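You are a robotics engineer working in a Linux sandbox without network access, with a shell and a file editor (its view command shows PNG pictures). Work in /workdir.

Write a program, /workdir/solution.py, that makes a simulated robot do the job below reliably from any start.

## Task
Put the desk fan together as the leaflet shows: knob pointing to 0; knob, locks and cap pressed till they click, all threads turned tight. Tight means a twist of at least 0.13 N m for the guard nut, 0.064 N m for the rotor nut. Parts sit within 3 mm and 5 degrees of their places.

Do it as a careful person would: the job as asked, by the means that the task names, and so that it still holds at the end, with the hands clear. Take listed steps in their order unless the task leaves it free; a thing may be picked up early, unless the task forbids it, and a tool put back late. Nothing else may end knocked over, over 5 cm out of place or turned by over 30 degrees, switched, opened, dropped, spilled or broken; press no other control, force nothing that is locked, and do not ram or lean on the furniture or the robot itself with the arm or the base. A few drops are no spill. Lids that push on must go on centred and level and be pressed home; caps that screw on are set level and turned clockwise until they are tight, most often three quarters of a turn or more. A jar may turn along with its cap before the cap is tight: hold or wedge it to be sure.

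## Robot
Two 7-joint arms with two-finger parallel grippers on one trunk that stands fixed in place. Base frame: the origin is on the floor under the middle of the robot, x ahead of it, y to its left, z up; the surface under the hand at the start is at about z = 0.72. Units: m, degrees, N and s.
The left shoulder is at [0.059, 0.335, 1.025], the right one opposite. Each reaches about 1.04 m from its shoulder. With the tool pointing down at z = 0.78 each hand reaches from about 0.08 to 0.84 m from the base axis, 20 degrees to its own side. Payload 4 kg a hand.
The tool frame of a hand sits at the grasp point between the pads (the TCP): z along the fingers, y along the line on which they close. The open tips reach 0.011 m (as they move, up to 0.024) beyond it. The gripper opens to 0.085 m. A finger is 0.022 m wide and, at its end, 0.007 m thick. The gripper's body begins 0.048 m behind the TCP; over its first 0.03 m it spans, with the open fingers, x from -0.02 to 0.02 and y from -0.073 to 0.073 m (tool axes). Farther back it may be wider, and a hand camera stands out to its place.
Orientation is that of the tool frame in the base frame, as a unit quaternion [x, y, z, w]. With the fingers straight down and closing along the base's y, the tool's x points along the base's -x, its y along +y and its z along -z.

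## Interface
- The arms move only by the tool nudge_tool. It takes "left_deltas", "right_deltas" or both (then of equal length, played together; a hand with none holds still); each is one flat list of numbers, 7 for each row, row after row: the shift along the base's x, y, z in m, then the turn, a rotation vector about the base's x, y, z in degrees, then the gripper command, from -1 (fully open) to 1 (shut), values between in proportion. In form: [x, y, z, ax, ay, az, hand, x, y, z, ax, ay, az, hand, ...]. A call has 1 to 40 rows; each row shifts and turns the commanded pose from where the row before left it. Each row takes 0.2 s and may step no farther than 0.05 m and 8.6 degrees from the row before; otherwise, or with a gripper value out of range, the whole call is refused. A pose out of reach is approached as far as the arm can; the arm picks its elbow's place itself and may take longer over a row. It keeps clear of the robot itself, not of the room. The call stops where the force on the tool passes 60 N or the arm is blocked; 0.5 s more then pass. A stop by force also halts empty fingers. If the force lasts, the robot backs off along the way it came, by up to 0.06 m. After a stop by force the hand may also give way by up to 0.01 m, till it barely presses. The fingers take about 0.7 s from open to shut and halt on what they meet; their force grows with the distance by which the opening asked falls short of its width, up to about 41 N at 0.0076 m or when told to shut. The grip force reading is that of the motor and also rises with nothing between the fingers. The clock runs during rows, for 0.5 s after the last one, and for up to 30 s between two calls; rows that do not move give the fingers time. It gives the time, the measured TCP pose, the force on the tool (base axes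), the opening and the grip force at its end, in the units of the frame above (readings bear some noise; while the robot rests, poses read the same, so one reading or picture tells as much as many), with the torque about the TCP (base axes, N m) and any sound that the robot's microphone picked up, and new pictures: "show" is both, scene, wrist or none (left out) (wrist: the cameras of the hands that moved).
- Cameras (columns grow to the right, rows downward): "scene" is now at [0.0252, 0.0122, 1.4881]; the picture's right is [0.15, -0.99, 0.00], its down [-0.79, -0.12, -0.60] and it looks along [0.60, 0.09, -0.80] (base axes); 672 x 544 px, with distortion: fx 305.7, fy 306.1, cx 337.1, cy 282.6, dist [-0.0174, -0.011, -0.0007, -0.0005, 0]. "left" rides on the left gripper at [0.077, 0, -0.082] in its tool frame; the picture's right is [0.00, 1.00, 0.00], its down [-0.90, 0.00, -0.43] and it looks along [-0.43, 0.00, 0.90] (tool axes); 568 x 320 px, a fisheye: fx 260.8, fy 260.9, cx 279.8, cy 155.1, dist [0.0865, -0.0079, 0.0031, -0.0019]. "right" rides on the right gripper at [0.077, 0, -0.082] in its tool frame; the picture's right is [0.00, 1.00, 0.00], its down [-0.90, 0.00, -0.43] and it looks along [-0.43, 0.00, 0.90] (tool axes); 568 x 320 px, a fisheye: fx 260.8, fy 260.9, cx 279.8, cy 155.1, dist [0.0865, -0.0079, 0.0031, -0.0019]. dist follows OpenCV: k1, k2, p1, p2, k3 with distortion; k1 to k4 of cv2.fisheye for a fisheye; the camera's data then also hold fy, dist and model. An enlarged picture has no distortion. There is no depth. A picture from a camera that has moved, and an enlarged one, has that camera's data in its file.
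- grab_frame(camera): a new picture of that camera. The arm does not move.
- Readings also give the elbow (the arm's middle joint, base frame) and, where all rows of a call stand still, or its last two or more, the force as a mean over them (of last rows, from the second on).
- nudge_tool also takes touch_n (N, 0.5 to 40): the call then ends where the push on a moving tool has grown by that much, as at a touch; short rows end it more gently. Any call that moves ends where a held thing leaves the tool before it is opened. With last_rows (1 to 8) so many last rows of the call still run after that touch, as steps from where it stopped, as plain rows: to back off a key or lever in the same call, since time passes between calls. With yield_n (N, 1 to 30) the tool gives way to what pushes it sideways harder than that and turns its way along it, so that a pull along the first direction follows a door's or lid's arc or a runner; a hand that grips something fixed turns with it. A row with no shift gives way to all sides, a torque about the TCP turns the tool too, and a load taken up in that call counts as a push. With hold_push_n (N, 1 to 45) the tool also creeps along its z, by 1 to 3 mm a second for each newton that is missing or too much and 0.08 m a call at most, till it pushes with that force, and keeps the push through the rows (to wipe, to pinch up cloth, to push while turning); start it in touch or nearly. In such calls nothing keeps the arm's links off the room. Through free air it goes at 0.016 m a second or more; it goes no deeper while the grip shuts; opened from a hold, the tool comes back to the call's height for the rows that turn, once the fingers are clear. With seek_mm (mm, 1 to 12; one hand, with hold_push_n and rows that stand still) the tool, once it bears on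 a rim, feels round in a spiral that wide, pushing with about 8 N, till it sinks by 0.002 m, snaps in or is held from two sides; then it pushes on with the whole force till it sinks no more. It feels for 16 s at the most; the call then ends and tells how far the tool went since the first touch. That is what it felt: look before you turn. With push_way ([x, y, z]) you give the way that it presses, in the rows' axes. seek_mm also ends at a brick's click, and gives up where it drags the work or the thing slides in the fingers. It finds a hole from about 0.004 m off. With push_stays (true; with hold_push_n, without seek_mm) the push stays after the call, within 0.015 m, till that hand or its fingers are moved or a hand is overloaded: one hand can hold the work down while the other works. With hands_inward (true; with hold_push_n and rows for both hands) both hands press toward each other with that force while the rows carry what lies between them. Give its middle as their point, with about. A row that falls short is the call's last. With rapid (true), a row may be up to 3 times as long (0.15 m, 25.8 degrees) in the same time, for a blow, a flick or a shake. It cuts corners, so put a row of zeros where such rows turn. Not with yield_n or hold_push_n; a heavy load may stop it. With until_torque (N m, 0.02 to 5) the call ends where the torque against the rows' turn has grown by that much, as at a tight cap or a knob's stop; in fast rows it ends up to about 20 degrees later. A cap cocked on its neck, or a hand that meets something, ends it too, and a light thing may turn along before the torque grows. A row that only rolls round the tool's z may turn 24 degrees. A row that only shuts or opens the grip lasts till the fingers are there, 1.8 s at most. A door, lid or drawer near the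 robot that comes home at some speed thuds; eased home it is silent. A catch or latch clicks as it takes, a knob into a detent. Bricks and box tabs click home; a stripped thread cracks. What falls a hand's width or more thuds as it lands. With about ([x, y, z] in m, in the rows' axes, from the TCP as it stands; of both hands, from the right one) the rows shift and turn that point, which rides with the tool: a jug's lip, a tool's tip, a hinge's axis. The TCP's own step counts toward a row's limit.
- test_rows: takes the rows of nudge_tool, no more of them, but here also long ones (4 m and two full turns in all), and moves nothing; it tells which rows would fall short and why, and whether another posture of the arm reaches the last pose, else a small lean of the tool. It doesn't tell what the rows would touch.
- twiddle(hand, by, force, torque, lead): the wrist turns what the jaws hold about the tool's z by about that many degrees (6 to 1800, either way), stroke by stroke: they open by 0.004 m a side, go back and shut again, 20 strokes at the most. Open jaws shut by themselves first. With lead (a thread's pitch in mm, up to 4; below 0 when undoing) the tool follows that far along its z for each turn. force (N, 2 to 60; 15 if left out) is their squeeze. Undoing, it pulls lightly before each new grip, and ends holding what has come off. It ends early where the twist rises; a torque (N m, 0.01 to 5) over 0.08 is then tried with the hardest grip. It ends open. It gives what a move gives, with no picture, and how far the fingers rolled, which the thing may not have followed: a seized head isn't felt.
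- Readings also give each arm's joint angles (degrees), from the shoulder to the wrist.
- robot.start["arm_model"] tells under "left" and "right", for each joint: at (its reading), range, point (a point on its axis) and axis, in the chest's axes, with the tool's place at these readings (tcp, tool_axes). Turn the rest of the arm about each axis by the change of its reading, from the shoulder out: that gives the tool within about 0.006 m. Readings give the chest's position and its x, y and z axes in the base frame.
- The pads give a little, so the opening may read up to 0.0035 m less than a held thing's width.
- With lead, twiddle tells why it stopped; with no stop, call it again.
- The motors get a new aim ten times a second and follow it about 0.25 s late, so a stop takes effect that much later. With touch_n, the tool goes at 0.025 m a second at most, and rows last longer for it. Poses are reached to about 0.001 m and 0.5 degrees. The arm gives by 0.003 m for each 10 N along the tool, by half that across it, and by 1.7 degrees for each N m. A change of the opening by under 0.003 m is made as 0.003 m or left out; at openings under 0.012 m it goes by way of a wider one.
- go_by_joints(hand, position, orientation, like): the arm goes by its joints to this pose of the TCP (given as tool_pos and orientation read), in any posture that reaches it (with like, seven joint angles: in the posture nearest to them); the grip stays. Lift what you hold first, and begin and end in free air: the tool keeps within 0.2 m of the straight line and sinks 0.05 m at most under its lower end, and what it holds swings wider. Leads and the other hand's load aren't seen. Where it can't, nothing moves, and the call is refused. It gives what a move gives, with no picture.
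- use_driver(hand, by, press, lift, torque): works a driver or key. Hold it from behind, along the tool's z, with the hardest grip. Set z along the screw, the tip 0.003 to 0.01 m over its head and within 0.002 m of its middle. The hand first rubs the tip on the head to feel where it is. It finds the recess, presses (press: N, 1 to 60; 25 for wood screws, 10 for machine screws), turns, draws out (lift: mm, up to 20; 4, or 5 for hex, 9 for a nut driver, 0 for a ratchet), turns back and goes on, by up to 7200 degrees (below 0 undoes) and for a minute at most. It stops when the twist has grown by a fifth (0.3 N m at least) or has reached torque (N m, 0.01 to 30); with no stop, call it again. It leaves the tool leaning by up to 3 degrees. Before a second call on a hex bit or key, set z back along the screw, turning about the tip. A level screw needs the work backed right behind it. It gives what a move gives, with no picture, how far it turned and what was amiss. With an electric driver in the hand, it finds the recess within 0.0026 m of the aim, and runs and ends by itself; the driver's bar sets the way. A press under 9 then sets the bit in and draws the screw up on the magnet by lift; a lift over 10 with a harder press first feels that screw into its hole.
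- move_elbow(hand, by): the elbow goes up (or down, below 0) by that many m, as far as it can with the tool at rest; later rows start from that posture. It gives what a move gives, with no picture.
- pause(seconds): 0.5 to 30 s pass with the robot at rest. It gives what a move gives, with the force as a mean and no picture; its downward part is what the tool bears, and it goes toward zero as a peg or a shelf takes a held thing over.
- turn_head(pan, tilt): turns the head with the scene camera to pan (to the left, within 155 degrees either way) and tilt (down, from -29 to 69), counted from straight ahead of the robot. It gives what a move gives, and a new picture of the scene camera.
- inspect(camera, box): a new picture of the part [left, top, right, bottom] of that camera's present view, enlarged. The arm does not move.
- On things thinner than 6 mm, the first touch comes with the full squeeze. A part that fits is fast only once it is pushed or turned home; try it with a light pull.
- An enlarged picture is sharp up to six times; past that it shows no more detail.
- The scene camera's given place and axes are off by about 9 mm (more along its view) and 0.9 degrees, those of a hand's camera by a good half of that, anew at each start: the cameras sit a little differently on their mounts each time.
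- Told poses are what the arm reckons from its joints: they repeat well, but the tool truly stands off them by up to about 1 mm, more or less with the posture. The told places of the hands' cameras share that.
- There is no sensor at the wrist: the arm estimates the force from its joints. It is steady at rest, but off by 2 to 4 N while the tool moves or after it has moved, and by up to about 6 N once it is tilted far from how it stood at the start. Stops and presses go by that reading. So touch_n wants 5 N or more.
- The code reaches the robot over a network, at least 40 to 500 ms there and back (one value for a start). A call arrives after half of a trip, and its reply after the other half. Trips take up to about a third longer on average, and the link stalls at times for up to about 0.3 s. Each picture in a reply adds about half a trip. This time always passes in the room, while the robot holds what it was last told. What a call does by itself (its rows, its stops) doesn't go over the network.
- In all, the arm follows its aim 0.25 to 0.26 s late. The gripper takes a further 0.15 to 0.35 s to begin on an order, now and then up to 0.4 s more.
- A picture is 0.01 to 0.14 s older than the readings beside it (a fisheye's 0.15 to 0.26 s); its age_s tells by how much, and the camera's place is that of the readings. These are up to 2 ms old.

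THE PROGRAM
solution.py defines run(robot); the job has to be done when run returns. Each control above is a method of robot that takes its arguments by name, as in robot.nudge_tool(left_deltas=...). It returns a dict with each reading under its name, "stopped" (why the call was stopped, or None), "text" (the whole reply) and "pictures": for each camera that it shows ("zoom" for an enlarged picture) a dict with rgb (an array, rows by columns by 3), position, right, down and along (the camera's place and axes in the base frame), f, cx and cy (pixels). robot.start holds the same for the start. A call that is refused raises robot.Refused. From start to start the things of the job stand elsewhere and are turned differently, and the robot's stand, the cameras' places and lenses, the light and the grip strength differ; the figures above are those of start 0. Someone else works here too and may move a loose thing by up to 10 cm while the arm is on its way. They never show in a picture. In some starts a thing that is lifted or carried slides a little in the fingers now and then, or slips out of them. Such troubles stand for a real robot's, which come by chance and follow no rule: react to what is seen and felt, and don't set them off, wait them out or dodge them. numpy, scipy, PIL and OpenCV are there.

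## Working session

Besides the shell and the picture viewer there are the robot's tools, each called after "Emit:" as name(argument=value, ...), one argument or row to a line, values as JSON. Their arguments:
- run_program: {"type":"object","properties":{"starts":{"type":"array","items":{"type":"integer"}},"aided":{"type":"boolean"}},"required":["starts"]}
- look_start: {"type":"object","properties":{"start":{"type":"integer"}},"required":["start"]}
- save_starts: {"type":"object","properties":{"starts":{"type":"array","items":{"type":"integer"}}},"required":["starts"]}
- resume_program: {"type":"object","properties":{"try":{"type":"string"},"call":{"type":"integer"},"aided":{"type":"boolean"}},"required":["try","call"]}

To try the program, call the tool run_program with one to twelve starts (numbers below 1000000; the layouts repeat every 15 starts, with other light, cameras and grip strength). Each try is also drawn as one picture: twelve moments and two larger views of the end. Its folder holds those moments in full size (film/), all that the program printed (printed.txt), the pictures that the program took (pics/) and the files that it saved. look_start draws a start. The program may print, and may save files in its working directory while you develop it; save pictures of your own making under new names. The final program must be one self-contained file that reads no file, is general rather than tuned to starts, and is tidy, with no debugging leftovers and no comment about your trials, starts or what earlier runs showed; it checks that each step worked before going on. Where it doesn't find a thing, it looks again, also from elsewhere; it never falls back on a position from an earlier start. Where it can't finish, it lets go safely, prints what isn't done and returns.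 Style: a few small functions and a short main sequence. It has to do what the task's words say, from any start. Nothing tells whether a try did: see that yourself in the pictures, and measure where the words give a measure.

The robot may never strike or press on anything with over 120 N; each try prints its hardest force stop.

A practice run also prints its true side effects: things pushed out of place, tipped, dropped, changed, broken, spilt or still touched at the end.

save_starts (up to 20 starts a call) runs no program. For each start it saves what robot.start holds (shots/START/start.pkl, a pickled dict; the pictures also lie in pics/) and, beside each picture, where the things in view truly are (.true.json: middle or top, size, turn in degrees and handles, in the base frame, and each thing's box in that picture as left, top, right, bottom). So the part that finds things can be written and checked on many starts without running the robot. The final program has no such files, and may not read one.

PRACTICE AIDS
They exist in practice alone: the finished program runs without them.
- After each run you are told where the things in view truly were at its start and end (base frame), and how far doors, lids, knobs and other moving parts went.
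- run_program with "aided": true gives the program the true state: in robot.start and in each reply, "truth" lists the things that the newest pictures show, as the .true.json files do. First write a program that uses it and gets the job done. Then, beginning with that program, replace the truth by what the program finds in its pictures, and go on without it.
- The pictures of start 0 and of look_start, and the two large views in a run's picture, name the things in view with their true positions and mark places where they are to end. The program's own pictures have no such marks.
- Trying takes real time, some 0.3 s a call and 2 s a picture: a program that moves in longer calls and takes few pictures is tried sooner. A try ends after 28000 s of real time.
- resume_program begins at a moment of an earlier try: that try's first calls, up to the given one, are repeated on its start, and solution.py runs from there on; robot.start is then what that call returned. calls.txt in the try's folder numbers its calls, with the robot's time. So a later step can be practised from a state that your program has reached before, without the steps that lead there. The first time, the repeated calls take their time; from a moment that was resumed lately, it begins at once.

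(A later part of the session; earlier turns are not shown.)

Emit:
run_program(
  starts=[512,513,514,515,516,517,518,519,520,521,522,523],
)

```text
start 512: the program ran to its end; ended at 1260 s after 509 calls; force stops 0; side effects: none; picture: runs/057_start512/film.png
truly, at the start (base frame, m): desk fan base middle [0.575, 0.019, 0.798], turned 89.0 degrees; rear fan guard middle [0.528, 0.311, 0.753], turned -88.0 degrees; fan rotor middle [0.724, 0.354, 0.737], turned -43.0 degrees; front fan guard middle [0.552, -0.237, 0.748], turned -87.0 degrees; speed knob middle [0.787, -0.147, 0.732], turned -77.0 degrees; guard nut middle [0.685, 0.229, 0.731], turned -88.0 degrees; rotor nut middle [0.759, 0.232, 0.732], turned -88.0 degrees; guard lock middle [0.74, -0.218, 0.731], turned 35.0 degrees; guard lock middle [0.679, -0.172, 0.731], turned -73.0 degrees; guard lock middle [0.671, -0.228, 0.731], turned 4.0 degrees; guard lock middle [0.731, -0.163, 0.731], turned 162.0 degrees; centre cap middle [0.808, -0.249, 0.73], turned -50.0 degrees; rotor draining tray middle [0.616, 0.314, 0.726], turned -88.0 degrees; guard draining tray middle [0.64, -0.231, 0.726], turned -87.0 degrees
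truly, at the end (base frame, m): desk fan base middle [0.574, 0.02, 0.798], turned 88.0 degrees; rear fan guard middle [0.534, 0.021, 0.849], turned -92.0 degrees; fan rotor middle [0.534, 0.021, 0.855], turned -92.0 degrees; front fan guard middle [0.534, 0.021, 0.888], turned -92.0 degrees; speed knob middle [0.656, 0.017, 0.757], turned 88.0 degrees; guard nut middle [0.534, 0.022, 0.832], turned -51.0 degrees; rotor nut middle [0.534, 0.022, 0.876], turned -77.0 degrees; guard lock middle [0.607, -0.057, 0.877], turned -17.0 degrees; guard lock middle [0.461, 0.1, 0.877], turned -120.0 degrees; guard lock middle [0.612, 0.095, 0.877], turned 47.0 degrees; guard lock middle [0.456, -0.052, 0.877], turned -156.0 degrees; centre cap middle [0.534, 0.021, 0.913], turned -6.0 degrees; cabinet top panel middle [0.534, -0.765, 0.74], turned -94.0 degrees; rotor draining tray middle [0.616, 0.314, 0.726], turned -88.0 degrees; right pink door pivot pin middle [0.708, 0.749, 0.866], slid to -0.0 (shut 0.0, open 0.008)
truly, parts that move: right pink door pivot pin slides from 0 (shut) to 8 (open) mm: -0 at the start, -0 to -0 on the way, -0 at the end; right orange cabinet door turns from 0 (shut) to 150 (open) degrees: 0 at the start, 0 to 0 on the way, 0 at the end
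Trying again: the knob is not where it was.
Trying again: the knob has yet to be turned to 0.
The fan is put together.

start 513: the program ran to its end; ended at 1359 s after 519 calls; force stops 0; side effects: none; picture: runs/057_start513/film.png
truly, at the start (base frame, m): desk fan base middle [0.603, 0.0, 0.798], turned 77.0 degrees; rear fan guard middle [0.493, 0.237, 0.753], turned -89.0 degrees; fan rotor middle [0.69, 0.277, 0.737], turned -44.0 degrees; front fan guard middle [0.502, -0.27, 0.748], turned -90.0 degrees; speed knob middle [0.728, -0.194, 0.732], turned -113.0 degrees; guard nut middle [0.648, 0.153, 0.731], turned -89.0 degrees; rotor nut middle [0.723, 0.154, 0.732], turned -89.0 degrees; guard lock middle [0.676, -0.285, 0.731], turned 146.0 degrees; guard lock middle [0.627, -0.246, 0.731], turned -69.0 degrees; guard lock middle [0.629, -0.315, 0.731], turned 8.0 degrees; guard lock middle [0.661, -0.409, 0.727], turned 107.0 degrees; centre cap middle [0.725, -0.31, 0.73], turned -90.0 degrees; guard draining tray middle [0.59, -0.27, 0.726], turned -90.0 degrees; rotor draining tray middle [0.581, 0.239, 0.726], turned -89.0 degrees
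truly, at the end (base frame, m): desk fan base middle [0.603, 0.001, 0.798], turned 76.0 degrees; rear fan guard middle [0.564, 0.011, 0.849], turned -104.0 degrees; fan rotor middle [0.564, 0.011, 0.855], turned -103.0 degrees; front fan guard middle [0.564, 0.01, 0.888], turned -104.0 degrees; speed knob middle [0.682, -0.018, 0.757], turned 77.0 degrees; guard nut middle [0.564, 0.011, 0.832], turned 160.0 degrees; rotor nut middle [0.564, 0.011, 0.876], turned -74.0 degrees; guard lock middle [0.655, 0.066, 0.877], turned 179.0 degrees; guard lock middle [0.508, 0.102, 0.877], turned -68.0 degrees; guard lock middle [0.62, -0.081, 0.877], turned 115.0 degrees; guard lock middle [0.473, -0.045, 0.877], turned -136.0 degrees; centre cap middle [0.564, 0.01, 0.913], turned -59.0 degrees; right pink door pivot pin middle [0.658, 0.699, 0.866], slid to -0.0 (shut 0.0, open 0.008); guard draining tray middle [0.59, -0.27, 0.726], turned -90.0 degrees; cabinet top panel middle [0.484, -0.815, 0.74], turned -94.0 degrees
truly, parts that move: right pink door pivot pin slides from 0 (shut) to 8 (open) mm: -0 at the start, -0 to -0 on the way, -0 at the end
Trying again: the knob has yet to be turned to 0.
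Trying again: the part slipped out of the fingers.
The fan is put together.

start 514: the program ran to its end; ended at 1454 s after 563 calls; force stops 0; side effects: none; picture: runs/057_start514/film.png
truly, at the start (base frame, m): desk fan base middle [0.515, 0.122, 0.798], turned -94.0 degrees; rear fan guard middle [0.488, 0.356, 0.753], turned -86.0 degrees; fan rotor middle [0.683, 0.404, 0.737], turned -41.0 degrees; front fan guard middle [0.494, -0.158, 0.748], turned -89.0 degrees; speed knob middle [0.651, -0.062, 0.732], turned -30.0 degrees; guard nut middle [0.646, 0.278, 0.731], turned -86.0 degrees; rotor nut middle [0.721, 0.283, 0.732], turned -86.0 degrees; guard lock middle [0.679, -0.126, 0.731], turned -160.0 degrees; guard lock middle [0.617, -0.192, 0.731], turned -175.0 degrees; guard lock middle [0.671, -0.167, 0.731], turned 136.0 degrees; guard lock middle [0.625, -0.239, 0.731], turned 136.0 degrees; centre cap middle [0.688, -0.249, 0.73], turned -154.0 degrees; guard draining tray middle [0.582, -0.156, 0.726], turned -89.0 degrees; rotor draining tray middle [0.576, 0.362, 0.726], turned -86.0 degrees
truly, at the end (base frame, m): desk fan base middle [0.515, 0.123, 0.798], turned -94.0 degrees; rear fan guard middle [0.555, 0.12, 0.849], turned -94.0 degrees; fan rotor middle [0.555, 0.12, 0.855], turned -94.0 degrees; front fan guard middle [0.555, 0.121, 0.888], turned -94.0 degrees; speed knob middle [0.434, 0.129, 0.757], turned -94.0 degrees; guard nut middle [0.555, 0.12, 0.832], turned 168.0 degrees; rotor nut middle [0.555, 0.12, 0.876], turned -18.0 degrees; guard lock middle [0.625, 0.04, 0.877], turned -178.0 degrees; guard lock middle [0.636, 0.19, 0.877], turned -132.0 degrees; guard lock middle [0.485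, 0.201, 0.877], turned 115.0 degrees; guard lock middle [0.474, 0.05, 0.877], turned 177.0 degrees; centre cap middle [0.555, 0.121, 0.913], turned 156.0 degrees; cabinet top panel middle [0.484, -0.715, 0.74], turned -94.0 degrees; rotor draining tray middle [0.576, 0.362, 0.726], turned -86.0 degrees; right pink door pivot pin middle [0.658, 0.799, 0.866], slid to -0.0 (shut 0.0, open 0.008)
truly, parts that move: right pink door pivot pin slides from 0 (shut) to 8 (open) mm: -0 at the start, -0 to -0 on the way, -0 at the end
Trying again: the knob is not where it was.
Trying again: the part slipped out of the fingers.
Trying again: the part slipped out of the fingers.
Trying again: the part slipped out of the fingers.
Trying again: the part slipped out of the fingers.
The fan is put together.

start 515: the program ran to its end; ended at 1177 s after 484 calls; force stops 0; side effects: none; picture: runs/057_start515/film.png
truly, at the start (base frame, m): desk fan base middle [0.585, 0.096, 0.798], turned -32.0 degrees; rear fan guard middle [0.552, 0.37, 0.753], turned -90.0 degrees; fan rotor middle [0.75, 0.405, 0.737], turned -45.0 degrees; front fan guard middle [0.552, -0.17, 0.748], turned -90.0 degrees; speed knob middle [0.771, -0.071, 0.732], turned -45.0 degrees; guard nut middle [0.705, 0.282, 0.731], turned -90.0 degrees; rotor nut middle [0.78, 0.282, 0.732], turned -90.0 degrees; guard lock middle [0.673, -0.093, 0.731], turned -166.0 degrees; guard lock middle [0.756, -0.3, 0.727], turned -129.0 degrees; guard lock middle [0.615, -0.304, 0.727], turned 111.0 degrees; guard lock middle [0.718, -0.133, 0.731], turned -70.0 degrees; centre cap middle [0.796, -0.242, 0.73], turned 153.0 degrees; guard draining tray middle [0.64, -0.17, 0.726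], turned -90.0 degrees; rotor draining tray middle [0.64, 0.37, 0.726], turned -90.0 degrees
truly, at the end (base frame, m): desk fan base middle [0.584, 0.098, 0.798], turned -33.0 degrees; rear fan guard middle [0.606, 0.132, 0.849], turned -123.0 degrees; fan rotor middle [0.606, 0.132, 0.855], turned -123.0 degrees; front fan guard middle [0.606, 0.131, 0.888], turned -33.0 degrees; speed knob middle [0.54, 0.029, 0.757], turned -32.0 degrees; guard nut middle [0.606, 0.132, 0.832], turned 169.0 degrees; rotor nut middle [0.606, 0.132, 0.876], turned -63.0 degrees; guard lock middle [0.711, 0.153, 0.877], turned -125.0 degrees; guard lock middle [0.627, 0.027, 0.877], turned -132.0 degrees; guard lock middle [0.501, 0.11, 0.877], turned 34.0 degrees; guard lock middle [0.584, 0.236, 0.877], turned -88.0 degrees; centre cap middle [0.606, 0.131, 0.913], turned -164.0 degrees; cabinet top panel middle [0.534, -0.715, 0.74], turned -94.0 degrees; rotor draining tray middle [0.64, 0.369, 0.726], turned -90.0 degrees
truly, parts that move: right pink door pivot pin slides from 0 (shut) to 8 (open) mm: -0 at the start, -0 to -0 on the way, -0 at the end; right orange cabinet door turns from 0 (shut) to 150 (open) degrees: 0 at the start, 0 to 0 on the way, 0 at the end
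Trying again: the part slipped out of the fingers.
The fan is put together.

start 516: the program ran to its end; ended at 1229 s after 487 calls; force stops 0; side effects: none; picture: runs/057_start516/film.png
truly, at the start (base frame, m): desk fan base middle [0.564, 0.043, 0.798], turned -77.0 degrees; rear fan guard middle [0.498, 0.299, 0.753], turned -86.0 degrees; fan rotor middle [0.693, 0.349, 0.737], turned -41.0 degrees; front fan guard middle [0.494, -0.229, 0.748], turned -89.0 degrees; speed knob middle [0.728, -0.155, 0.732], turned 0.0 degrees; guard nut middle [0.658, 0.223, 0.731], turned -86.0 degrees; rotor nut middle [0.732, 0.229, 0.732], turned -86.0 degrees; guard lock middle [0.626, -0.232, 0.731], turned 68.0 degrees; guard lock middle [0.635, -0.272, 0.731], turned -20.0 degrees; guard lock middle [0.674, -0.202, 0.731], turned 163.0 degrees; guard lock middle [0.644, -0.306, 0.731], turned -89.0 degrees; centre cap middle [0.74, -0.256, 0.73], turned -121.0 degrees; rotor draining tray middle [0.586, 0.305, 0.726], turned -86.0 degrees; guard draining tray middle [0.582, -0.227, 0.726], turned -89.0 degrees
truly, at the end (base frame, m): desk fan base middle [0.564, 0.043, 0.798], turned -77.0 degrees; rear fan guard middle [0.603, 0.052, 0.849], turned -77.0 degrees; fan rotor middle [0.604, 0.052, 0.855], turned -77.0 degrees; front fan guard middle [0.604, 0.052, 0.888], turned -77.0 degrees; speed knob middle [0.485, 0.025, 0.757], turned -78.0 degrees; guard nut middle [0.603, 0.052, 0.832], turned 155.0 degrees; rotor nut middle [0.603, 0.052, 0.876], turned -18.0 degrees; guard lock middle [0.66, 0.142, 0.877], turned 35.0 degrees; guard lock middle [0.546, -0.039, 0.877], turned 36.0 degrees; guard lock middle [0.694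, -0.005, 0.877], turned 163.0 degrees; guard lock middle [0.513, 0.109, 0.877], turned -121.0 degrees; centre cap middle [0.604, 0.052, 0.913], turned -94.0 degrees; cabinet top panel middle [0.484, -0.765, 0.74], turned -94.0 degrees; right pink door handle screw middle [0.691, 0.733, 0.884], turned to 0.0 degrees (shut 0.0, open 720.0); rotor draining tray middle [0.586, 0.305, 0.726], turned -86.0 degrees
truly, parts that move: right pink door handle screw turns from 0 (shut) to 720 (open) degrees: 0 at the start, 0 to 0 on the way, 0 at the end; right orange cabinet door turns from 0 (shut) to 150 (open) degrees: 0 at the start, 0 to 0 on the way, 0 at the end
Trying again: the knob is not where it was.
The fan is put together.

start 517: the program ran to its end; ended at 1308 s after 498 calls; force stops 0; side effects: none; picture: runs/057_start517/film.png
truly, at the start (base frame, m): desk fan base middle [0.61, 0.042, 0.798], turned 178.0 degrees; rear fan guard middle [0.541, 0.307, 0.753], turned -90.0 degrees; fan rotor middle [0.739, 0.343, 0.737], turned -45.0 degrees; front fan guard middle [0.578, -0.217, 0.748], turned 2.0 degrees; speed knob middle [0.776, -0.155, 0.732], turned -116.0 degrees; guard nut middle [0.694, 0.22, 0.731], turned -90.0 degrees; rotor nut middle [0.769, 0.22, 0.732], turned -90.0 degrees; guard lock middle [0.7, -0.139, 0.731], turned -90.0 degrees; guard lock middle [0.727, -0.205, 0.731], turned 66.0 degrees; guard lock middle [0.717, -0.351, 0.727], turned -55.0 degrees; guard lock middle [0.7, -0.301, 0.731], turned -90.0 degrees; centre cap middle [0.784, -0.294, 0.73], turned -156.0 degrees; guard draining tray middle [0.64, -0.22, 0.726], turned -90.0 degrees; rotor draining tray middle [0.629, 0.308,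 0.726], turned -90.0 degrees
truly, at the end (base frame, m): desk fan base middle [0.612, 0.042, 0.798], turned 178.0 degrees; rear fan guard middle [0.61, 0.002, 0.849], turned -92.0 degrees; fan rotor middle [0.611, 0.001, 0.855], turned -92.0 degrees; front fan guard middle [0.61, 0.002, 0.888], turned -3.0 degrees; speed knob middle [0.616, 0.123, 0.757], turned 178.0 degrees; guard nut middle [0.61, 0.002, 0.832], turned -60.0 degrees; rotor nut middle [0.61, 0.002, 0.876], turned -122.0 degrees; guard lock middle [0.538, 0.08, 0.877], turned -155.0 degrees; guard lock middle [0.683, -0.077, 0.877], turned 4.0 degrees; guard lock middle [0.532, -0.071, 0.877], turned -119.0 degrees; guard lock middle [0.689, 0.074, 0.877], turned -48.0 degrees; centre cap middle [0.61, 0.002, 0.913], turned -128.0 degrees; cabinet top panel middle [0.534, -0.765, 0.74], turned -94.0 degrees; rotor draining tray middle [0.629, 0.308, 0.726], turned -90.0 degrees; right pink door pivot pin middle [0.708, 0.749, 0.866], slid to -0.0 (shut 0.0, open 0.008)
truly, parts that move: right pink door pivot pin slides from 0 (shut) to 8 (open) mm: -0 at the start, -0 to -0 on the way, -0 at the end; right orange cabinet door turns from 0 (shut) to 150 (open) degrees: 0 at the start, 0 to 0 on the way, 0 at the end
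Trying again: the rotor nut is not where it was.
Trying again: the lock is not where it was.
The fan is put together.

start 518: the program ran to its end; ended at 1228 s after 467 calls; force stops 0; side effects: none; picture: runs/057_start518/film.png
truly, at the start (base frame, m): desk fan base middle [0.546, -0.06, 0.798], turned -10.0 degrees; rear fan guard middle [0.503, 0.202, 0.753], turned -87.0 degrees; fan rotor middle [0.698, 0.248, 0.737], turned -42.0 degrees; front fan guard middle [0.502, -0.32, 0.748], turned -90.0 degrees; speed knob middle [0.736, -0.294, 0.732], turned -35.0 degrees; guard nut middle [0.66, 0.123, 0.731], turned -87.0 degrees; rotor nut middle [0.735, 0.127, 0.732], turned -87.0 degrees; guard lock middle [0.625, -0.453, 0.727], turned -113.0 degrees; guard lock middle [0.692, -0.246, 0.731], turned 41.0 degrees; guard lock middle [0.621, -0.314, 0.731], turned -87.0 degrees; guard lock middle [0.626, -0.366, 0.731], turned -46.0 degrees; centre cap middle [0.761, -0.382, 0.73], turned -54.0 degrees; guard draining tray middle [0.59, -0.32, 0.726], turned -90.0 degrees; rotor draining tray middle [0.59, 0.207, 0.726], turned -87.0 degrees
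truly, at the end (base frame, m): desk fan base middle [0.544, -0.059, 0.798], turned -9.0 degrees; rear fan guard middle [0.551, -0.02, 0.849], turned -99.0 degrees; fan rotor middle [0.551, -0.02, 0.855], turned -99.0 degrees; front fan guard middle [0.551, -0.02, 0.888], turned -99.0 degrees; speed knob middle [0.531, -0.14, 0.757], turned -8.0 degrees; guard nut middle [0.551, -0.02, 0.832], turned -75.0 degrees; rotor nut middle [0.551, -0.02, 0.876], turned -84.0 degrees; guard lock middle [0.638, 0.042, 0.877], turned 13.0 degrees; guard lock middle [0.464, -0.082, 0.877], turned 78.0 degrees; guard lock middle [0.613, -0.107, 0.877], turned -141.0 degrees; guard lock middle [0.489, 0.067, 0.877], turned -71.0 degrees; centre cap middle [0.551, -0.02, 0.913], turned -18.0 degrees; right pink door pivot pin middle [0.658, 0.649, 0.866], slid to -0.0 (shut 0.0, open 0.008); guard draining tray middle [0.59, -0.32, 0.726], turned -90.0 degrees
truly, parts that move: right pink door pivot pin slides from 0 (shut) to 8 (open) mm: -0 at the start, -0 to -0 on the way, -0 at the end; right orange door handle screw turns from 0 (shut) to 720 (open) degrees: 0 at the start, 0 to 0 on the way, 0 at the end
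The fan is put together.

start 519: the program ran to its end; ended at 1897 s after 794 calls; force stops 0; side effects: none; picture: runs/057_start519/film.png
truly, at the start (base frame, m): desk fan base middle [0.562, 0.027, 0.798], turned -102.0 degrees; rear fan guard middle [0.43, 0.267, 0.753], turned -89.0 degrees; fan rotor middle [0.627, 0.306, 0.737], turned -44.0 degrees; front fan guard middle [0.457, -0.264, 0.748], turned -93.0 degrees; speed knob middle [0.682, -0.232, 0.732], turned -93.0 degrees; guard nut middle [0.584, 0.182, 0.731], turned -89.0 degrees; rotor nut middle [0.659, 0.184, 0.732], turned -89.0 degrees; guard lock middle [0.609, -0.192, 0.731], turned -93.0 degrees; guard lock middle [0.583, -0.269, 0.731], turned -81.0 degrees; guard lock middle [0.661, -0.268, 0.731], turned 65.0 degrees; guard lock middle [0.586, -0.222, 0.731], turned -170.0 degrees; centre cap middle [0.706, -0.358, 0.73], turned -144.0 degrees; guard draining tray middle [0.545, -0.269, 0.726], turned -93.0 degrees; rotor draining tray middle [0.518, 0.269, 0.726], turned -89.0 degrees; desk fan leaflet middle [0.866, -0.189, 0.853], turned -91.0 degrees; screwdriver middle [0.78, -0.469, 0.731], turned 84.0 degrees
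truly, at the end (base frame, m): desk fan base middle [0.56, 0.026, 0.798], turned -103.0 degrees; rear fan guard middle [0.599, 0.017, 0.849], turned -103.0 degrees; fan rotor middle [0.599, 0.016, 0.855], turned -103.0 degrees; front fan guard middle [0.599, 0.016, 0.888], turned -103.0 degrees; speed knob middle [0.481, 0.044, 0.757], turned -103.0 degrees; guard nut middle [0.599, 0.017, 0.832], turned -170.0 degrees; rotor nut middle [0.599, 0.017, 0.876], turned -70.0 degrees; guard lock middle [0.656, -0.074, 0.877], turned -124.0 degrees; guard lock middle [0.508, -0.04, 0.877], turned -48.0 degrees; guard lock middle [0.69, 0.073, 0.877], turned 100.0 degrees; guard lock middle [0.543, 0.107, 0.877], turned -171.0 degrees; centre cap middle [0.599, 0.016, 0.913], turned -82.0 degrees; right pink door pivot pin middle [0.608, 0.699, 0.866], slid to -0.0 (shut 0.0, open 0.008); right pink door handle screw middle [0.641, 0.683, 0.884], turned to 0.0 degrees (shut 0.0, open 720.0); rotor draining tray middle [0.518, 0.269, 0.726], turned -89.0 degrees; guard draining tray middle [0.545, -0.269, 0.726], turned -93.0 degrees
truly, parts that move: right pink door pivot pin slides from 0 (shut) to 8 (open) mm: -0 at the start, -0 to -0 on the way, -0 at the end; right pink door handle screw turns from 0 (shut) to 720 (open) degrees: 0 at the start, 0 to 0 on the way, 0 at the end; left pink door pivot pin slides from 0 (shut) to 8 (open) mm: -0 at the start, -0 to -0 on the way, -0 at the end; right orange cabinet door turns from 0 (shut) to 150 (open) degrees: 0 at the start, 0 to 0 on the way, 0 at the end; left orange cabinet door turns from 0 (shut) to 150 (open) degrees: 0 at the start, 0 to 0 on the way, 0 at the end
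Trying again: the part slipped out of the fingers.
Trying again: the fingers missed the knob.
Trying again: the fingers missed the knob.
Trying again: the part slipped out of the fingers.
Trying again: the guard nut is not where it was.
Trying again: the guard nut is not where it was.
Trying again: the guard nut is not where it was.
The fan is put together.

start 520: the program ran to its end; ended at 1416 s after 595 calls; force stops 0; side effects: none; picture: runs/057_start520/film.png
truly, at the start (base frame, m): desk fan base middle [0.607, -0.009, 0.798], turned 94.0 degrees; rear fan guard middle [0.552, 0.22, 0.753], turned -90.0 degrees; fan rotor middle [0.75, 0.255, 0.737], turned -45.0 degrees; front fan guard middle [0.562, -0.322, 0.748], turned -92.0 degrees; speed knob middle [0.785, -0.316, 0.732], turned -119.0 degrees; guard nut middle [0.705, 0.132, 0.731], turned -90.0 degrees; rotor nut middle [0.78, 0.132, 0.732], turned -90.0 degrees; guard lock middle [0.691, -0.268, 0.731], turned 169.0 degrees; guard lock middle [0.723, -0.316, 0.731], turned 123.0 degrees; guard lock middle [0.731, -0.245, 0.731], turned -96.0 degrees; guard lock middle [0.695, -0.426, 0.731], turned -122.0 degrees; centre cap middle [0.788, -0.413, 0.73], turned 51.0 degrees; guard draining tray middle [0.65, -0.325, 0.726], turned -92.0 degrees; rotor draining tray middle [0.64, 0.22, 0.726], turned -90.0 degrees
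truly, at the end (base frame, m): desk fan base middle [0.606, -0.009, 0.798], turned 94.0 degrees; rear fan guard middle [0.567, -0.012, 0.849], turned -86.0 degrees; fan rotor middle [0.567, -0.012, 0.855], turned -86.0 degrees; front fan guard middle [0.567, -0.011, 0.888], turned -86.0 degrees; speed knob middle [0.688, -0.003, 0.757], turned 95.0 degrees; guard nut middle [0.567, -0.011, 0.832], turned -61.0 degrees; rotor nut middle [0.567, -0.011, 0.876], turned -71.0 degrees; guard lock middle [0.637, 0.069, 0.877], turned -143.0 degrees; guard lock middle [0.648, -0.082, 0.877], turned 77.0 degrees; guard lock middle [0.486, 0.059, 0.877], turned -148.0 degrees; guard lock middle [0.497, -0.092, 0.877], turned 2.0 degrees; centre cap middle [0.567, -0.011, 0.913], turned -122.0 degrees; right pink door pivot pin middle [0.708, 0.649, 0.866], slid to -0.0 (shut 0.0, open 0.008)
truly, parts that move: right pink door pivot pin slides from 0 (shut) to 8 (open) mm: -0 at the start, -0 to -0 on the way, -0 at the end; right orange door handle screw turns from 0 (shut) to 720 (open) degrees: 0 at the start, 0 to 0 on the way, 0 at the end; right orange cabinet door turns from 0 (shut) to 150 (open) degrees: 0 at the start, 0 to 0 on the way, 0 at the end
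Trying again: the knob has yet to be turned to 0.
Trying again: the lock is not where it was.
Trying again: the part slipped out of the fingers.
Trying again: the part slipped out of the fingers.
The fan is put together.

start 521: the program ran to its end; ended at 1315 s after 486 calls; force stops 0; side effects: none; picture: runs/057_start521/film.png
truly, at the start (base frame, m): desk fan base middle [0.486, 0.007, 0.798], turned -136.0 degrees; rear fan guard middle [0.502, 0.27, 0.753], turned -90.0 degrees; fan rotor middle [0.7, 0.305, 0.737], turned -45.0 degrees; front fan guard middle [0.502, -0.27, 0.748], turned -90.0 degrees; speed knob middle [0.724, -0.186, 0.732], turned -72.0 degrees; guard nut middle [0.655, 0.182, 0.731], turned -90.0 degrees; rotor nut middle [0.73, 0.182, 0.732], turned -90.0 degrees; guard lock middle [0.581, -0.405, 0.727], turned -100.0 degrees; guard lock middle [0.67, -0.251, 0.731], turned 56.0 degrees; guard lock middle [0.66, -0.378, 0.731], turned 95.0 degrees; guard lock middle [0.65, -0.351, 0.731], turned -90.0 degrees; centre cap middle [0.725, -0.31, 0.73], turned -90.0 degrees; guard draining tray middle [0.59, -0.27, 0.726], turned -90.0 degrees; screwdriver middle [0.83, -0.468, 0.731], turned 84.0 degrees; rotor draining tray middle [0.59, 0.27, 0.726], turned -90.0 degrees
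truly, at the end (base frame, m): desk fan base middle [0.486, 0.007, 0.798], turned -136.0 degrees; rear fan guard middle [0.514, -0.021, 0.849], turned -137.0 degrees; fan rotor middle [0.513, -0.021, 0.855], turned -136.0 degrees; front fan guard middle [0.514, -0.021, 0.888], turned -47.0 degrees; speed knob middle [0.429, 0.066, 0.757], turned -136.0 degrees; guard nut middle [0.514, -0.021, 0.832], turned -54.0 degrees; rotor nut middle [0.514, -0.021, 0.876], turned -75.0 degrees; guard lock middle [0.621, -0.025, 0.877], turned -13.0 degrees; guard lock middle [0.517, 0.086, 0.877], turned 145.0 degrees; guard lock middle [0.407, -0.018, 0.877], turned -177.0 degrees; guard lock middle [0.51, -0.128, 0.877], turned 25.0 degrees; centre cap middle [0.514, -0.021, 0.913], turned -62.0 degrees; right pink door pivot pin middle [0.658, 0.7, 0.866], slid to -0.0 (shut 0.0, open 0.008); cabinet top panel middle [0.484, -0.815, 0.74], turned -94.0 degrees; rotor draining tray middle [0.59, 0.27, 0.726], turned -90.0 degrees; guard draining tray middle [0.59, -0.27, 0.726], turned -90.0 degrees
truly, parts that move: right pink door pivot pin slides from 0 (shut) to 8 (open) mm: -0 at the start, -0 to -0 on the way, -0 at the end; left teal door pivot pin slides from 0 (shut) to 8 (open) mm: -0 at the start, -0 to -0 on the way, -0 at the end; left pink door pivot pin slides from 0 (shut) to 8 (open) mm: -0 at the start, -0 to -0 on the way, -0 at the end
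Trying again: the rear guard is not where it was.
The fan is put together.

start 522: the program ran to its end; ended at 1303 s after 532 calls; force stops 0; side effects: none; picture: runs/057_start522/film.png
truly, at the start (base frame, m): desk fan base middle [0.591, 0.096, 0.798], turned 113.0 degrees; rear fan guard middle [0.531, 0.374, 0.753], turned -91.0 degrees; fan rotor middle [0.729, 0.407, 0.737], turned -46.0 degrees; front fan guard middle [0.552, -0.17, 0.748], turned -90.0 degrees; speed knob middle [0.693, -0.078, 0.732], turned 127.0 degrees; guard nut middle [0.683, 0.285, 0.731], turned -91.0 degrees; rotor nut middle [0.758, 0.284, 0.732], turned -91.0 degrees; guard lock middle [0.737, -0.088, 0.731], turned -148.0 degrees; guard lock middle [0.737, -0.135, 0.731], turned 133.0 degrees; guard lock middle [0.759, -0.168, 0.731], turned -84.0 degrees; guard lock middle [0.724, -0.275, 0.731], turned -67.0 degrees; centre cap middle [0.731, -0.214, 0.73], turned 170.0 degrees; guard draining tray middle [0.64, -0.17, 0.726], turned -90.0 degrees; rotor draining tray middle [0.619, 0.374, 0.726], turned -91.0 degrees
truly, at the end (base frame, m): desk fan base middle [0.589, 0.096, 0.798], turned 112.0 degrees; rear fan guard middle [0.552, 0.081, 0.849], turned -157.0 degrees; fan rotor middle [0.552, 0.081, 0.855], turned -67.0 degrees; front fan guard middle [0.552, 0.082, 0.888], turned -67.0 degrees; speed knob middle [0.665, 0.128, 0.757], turned 112.0 degrees; guard nut middle [0.552, 0.081, 0.832], turned -42.0 degrees; rotor nut middle [0.552, 0.081, 0.876], turned -80.0 degrees; guard lock middle [0.593, 0.18, 0.877], turned -110.0 degrees; guard lock middle [0.453, 0.122, 0.877], turned 81.0 degrees; guard lock middle [0.651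, 0.04, 0.877], turned 45.0 degrees; guard lock middle [0.511, -0.018, 0.877], turned 61.0 degrees; centre cap middle [0.552, 0.082, 0.913], turned -168.0 degrees; cabinet top panel middle [0.534, -0.715, 0.74], turned -94.0 degrees; rotor draining tray middle [0.619, 0.374, 0.726], turned -91.0 degrees
truly, parts that move: right pink door pivot pin slides from 0 (shut) to 8 (open) mm: -0 at the start, -0 to -0 on the way, -0 at the end; right orange cabinet door turns from 0 (shut) to 150 (open) degrees: 0 at the start, 0 to 0 on the way, 0 at the end
Trying again: the part slipped out of the fingers.
The fan is put together.

start 523: the program ran to its end; ended at 1173 s after 446 calls; force stops 0; side effects: none; picture: runs/057_start523/film.png
truly, at the start (base frame, m): desk fan base middle [0.604, 0.079, 0.798], turned 0.0 degrees; rear fan guard middle [0.484, 0.372, 0.753], turned -91.0 degrees; fan rotor middle [0.683, 0.402, 0.737], turned -46.0 degrees; front fan guard middle [0.502, -0.17, 0.748], turned -90.0 degrees; speed knob middle [0.734, -0.106, 0.732], turned -130.0 degrees; guard nut middle [0.635, 0.28, 0.731], turned -91.0 degrees; rotor nut middle [0.71, 0.278, 0.732], turned -91.0 degrees; guard lock middle [0.677, -0.105, 0.731], turned 80.0 degrees; guard lock middle [0.674, -0.14, 0.731], turned 52.0 degrees; guard lock middle [0.65, -0.197, 0.731], turned -90.0 degrees; guard lock middle [0.638, -0.267, 0.731], turned -4.0 degrees; centre cap middle [0.707, -0.266, 0.73], turned -96.0 degrees; guard draining tray middle [0.59, -0.17, 0.726], turned -90.0 degrees; rotor draining tray middle [0.572, 0.37, 0.726], turned -91.0 degrees; screwdriver middle [0.83, -0.369, 0.731], turned 84.0 degrees
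truly, at the end (base frame, m): desk fan base middle [0.603, 0.079, 0.798], turned 0.0 degrees; rear fan guard middle [0.603, 0.119, 0.849], turned -90.0 degrees; fan rotor middle [0.603, 0.119, 0.855], turned -91.0 degrees; front fan guard middle [0.603, 0.12, 0.888], turned -90.0 degrees; speed knob middle [0.603, -0.003, 0.757], turned 0.0 degrees; guard nut middle [0.603, 0.119, 0.832], turned 173.0 degrees; rotor nut middle [0.603, 0.119, 0.876], turned -149.0 degrees; guard lock middle [0.679, 0.195, 0.877], turned -173.0 degrees; guard lock middle [0.679, 0.044, 0.877], turned 36.0 degrees; guard lock middle [0.528, 0.044, 0.877], turned -45.0 degrees; guard lock middle [0.528, 0.195, 0.877], turned -4.0 degrees; centre cap middle [0.603, 0.12, 0.913], turned -142.0 degrees; cabinet top panel middle [0.484, -0.715, 0.74], turned -94.0 degrees; rotor draining tray middle [0.572, 0.37, 0.726], turned -91.0 degrees; right pink door pivot pin middle [0.658, 0.799, 0.866], slid to -0.0 (shut 0.0, open 0.008)
truly, parts that move: right pink door pivot pin slides from 0 (shut) to 8 (open) mm: -0 at the start, -0 to -0 on the way, -0 at the end; left pink door pivot pin slides from 0 (shut) to 8 (open) mm: -0 at the start, -0 to -0 on the way, -0 at the end; right orange cabinet door turns from 0 (shut) to 150 (open) degrees: 0 at the start, 0 to 0 on the way, 0 at the end
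The fan is put together.
```

```bash
cd /workdir/runs; cmp /workdir/solution.py 057_start519/solution.py && echo same; ls 057_start519; sed -n '1,3p;150,153p' 057_start519/calls.txt | cut -c1-220; grep -n -E "until_torque" 057_start523/calls.txt | cut -c1-300; ls 057_start519/pics | wc -l
```

```text
same
calls.txt
film
film.png
pics
printed.txt
solution.py
1 6.2 s nudge_tool
2 7.5 s go_by_joints
3 13.8 s nudge_tool
150 342.5 s nudge_tool
151 344.4 s nudge_tool
152 344.6 s inspect
153 347.1 s nudge_tool
426
```

View /workdir/runs/057_start519/film.png

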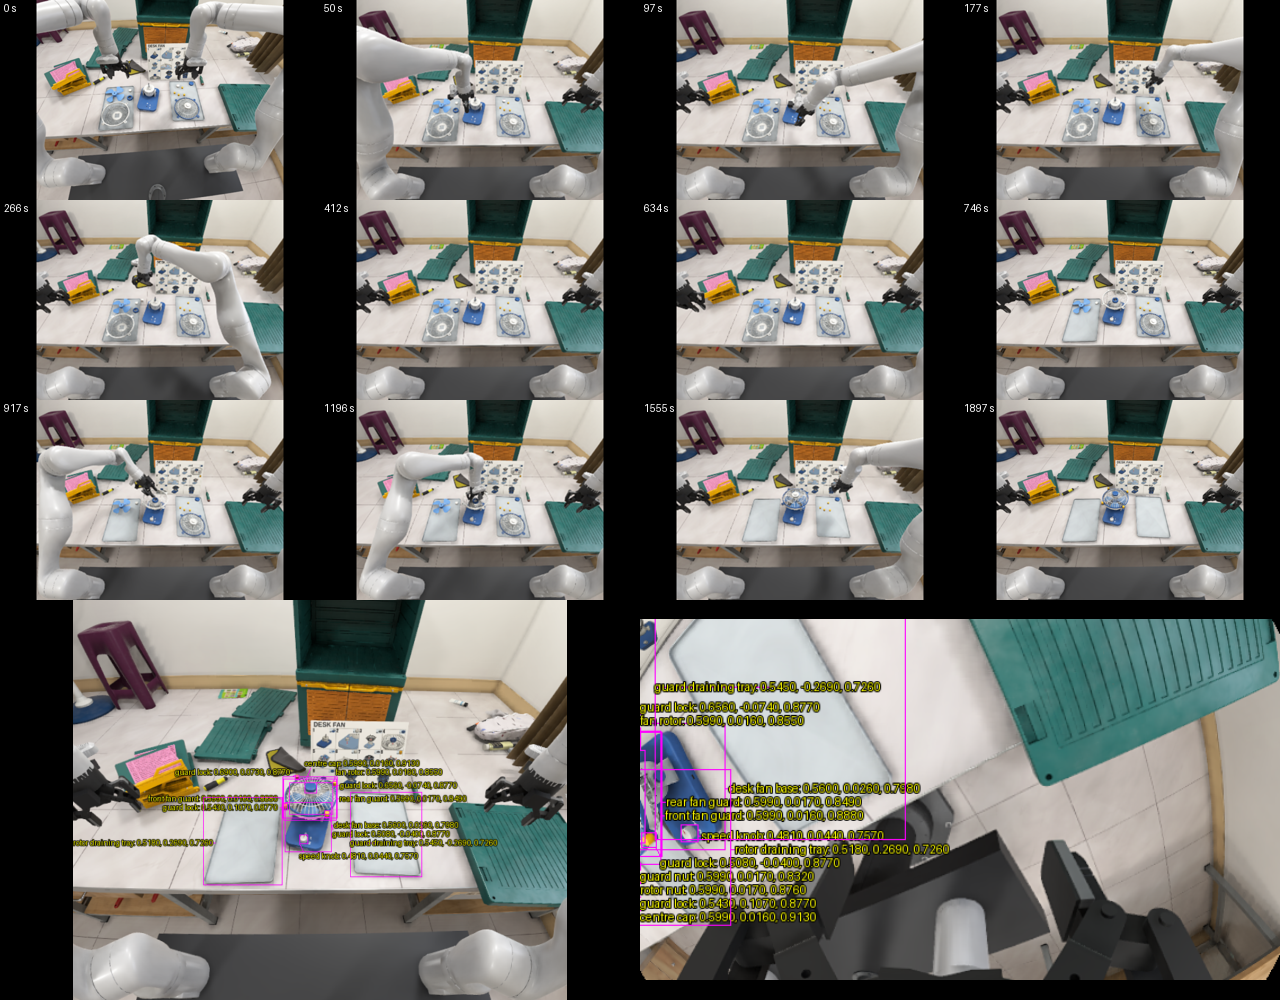

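```bash
cd /workdir; cmp solution.py runs/057_start519/solution.py && echo identical; python3 -m py_compile solution.py && echo compiles; wc -l solution.py; grep -nE "open\(|pickle|imwrite|imread|truth|\.save\(" solution.py | head; ls -d runs/057_*; for d in runs/057_*; do echo "== $d"; cat $d/printed.txt | tail -n 15; done
```

```text
identical
compiles
1619 solution.py
runs/057_start512
runs/057_start513
runs/057_start514
runs/057_start515
runs/057_start516
runs/057_start517
runs/057_start518
runs/057_start519
runs/057_start520
runs/057_start521
runs/057_start522
runs/057_start523
== runs/057_start512
Trying again: the knob is not where it was.
Trying again: the knob has yet to be turned to 0.
The fan is put together.
== runs/057_start513
Trying again: the knob has yet to be turned to 0.
Trying again: the part slipped out of the fingers.
The fan is put together.
== runs/057_start514
Trying again: the knob is not where it was.
Trying again: the part slipped out of the fingers.
Trying again: the part slipped out of the fingers.
Trying again: the part slipped out of the fingers.
Trying again: the part slipped out of the fingers.
The fan is put together.
== runs/057_start515
Trying again: the part slipped out of the fingers.
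The fan is put together.
== runs/057_start516
Trying again: the knob is not where it was.
The fan is put together.
== runs/057_start517
Trying again: the rotor nut is not where it was.
Trying again: the lock is not where it was.
The fan is put together.
== runs/057_start518
The fan is put together.
== runs/057_start519
Trying again: the part slipped out of the fingers.
Trying again: the fingers missed the knob.
Trying again: the fingers missed the knob.
Trying again: the part slipped out of the fingers.
Trying again: the guard nut is not where it was.
Trying again: the guard nut is not where it was.
Trying again: the guard nut is not where it was.
The fan is put together.
== runs/057_start520
Trying again: the knob has yet to be turned to 0.
Trying again: the lock is not where it was.
Trying again: the part slipped out of the fingers.
Trying again: the part slipped out of the fingers.
The fan is put together.
== runs/057_start521
Trying again: the rear guard is not where it was.
The fan is put together.
== runs/057_start522
Trying again: the part slipped out of the fingers.
The fan is put together.
== runs/057_start523
The fan is put together.
```

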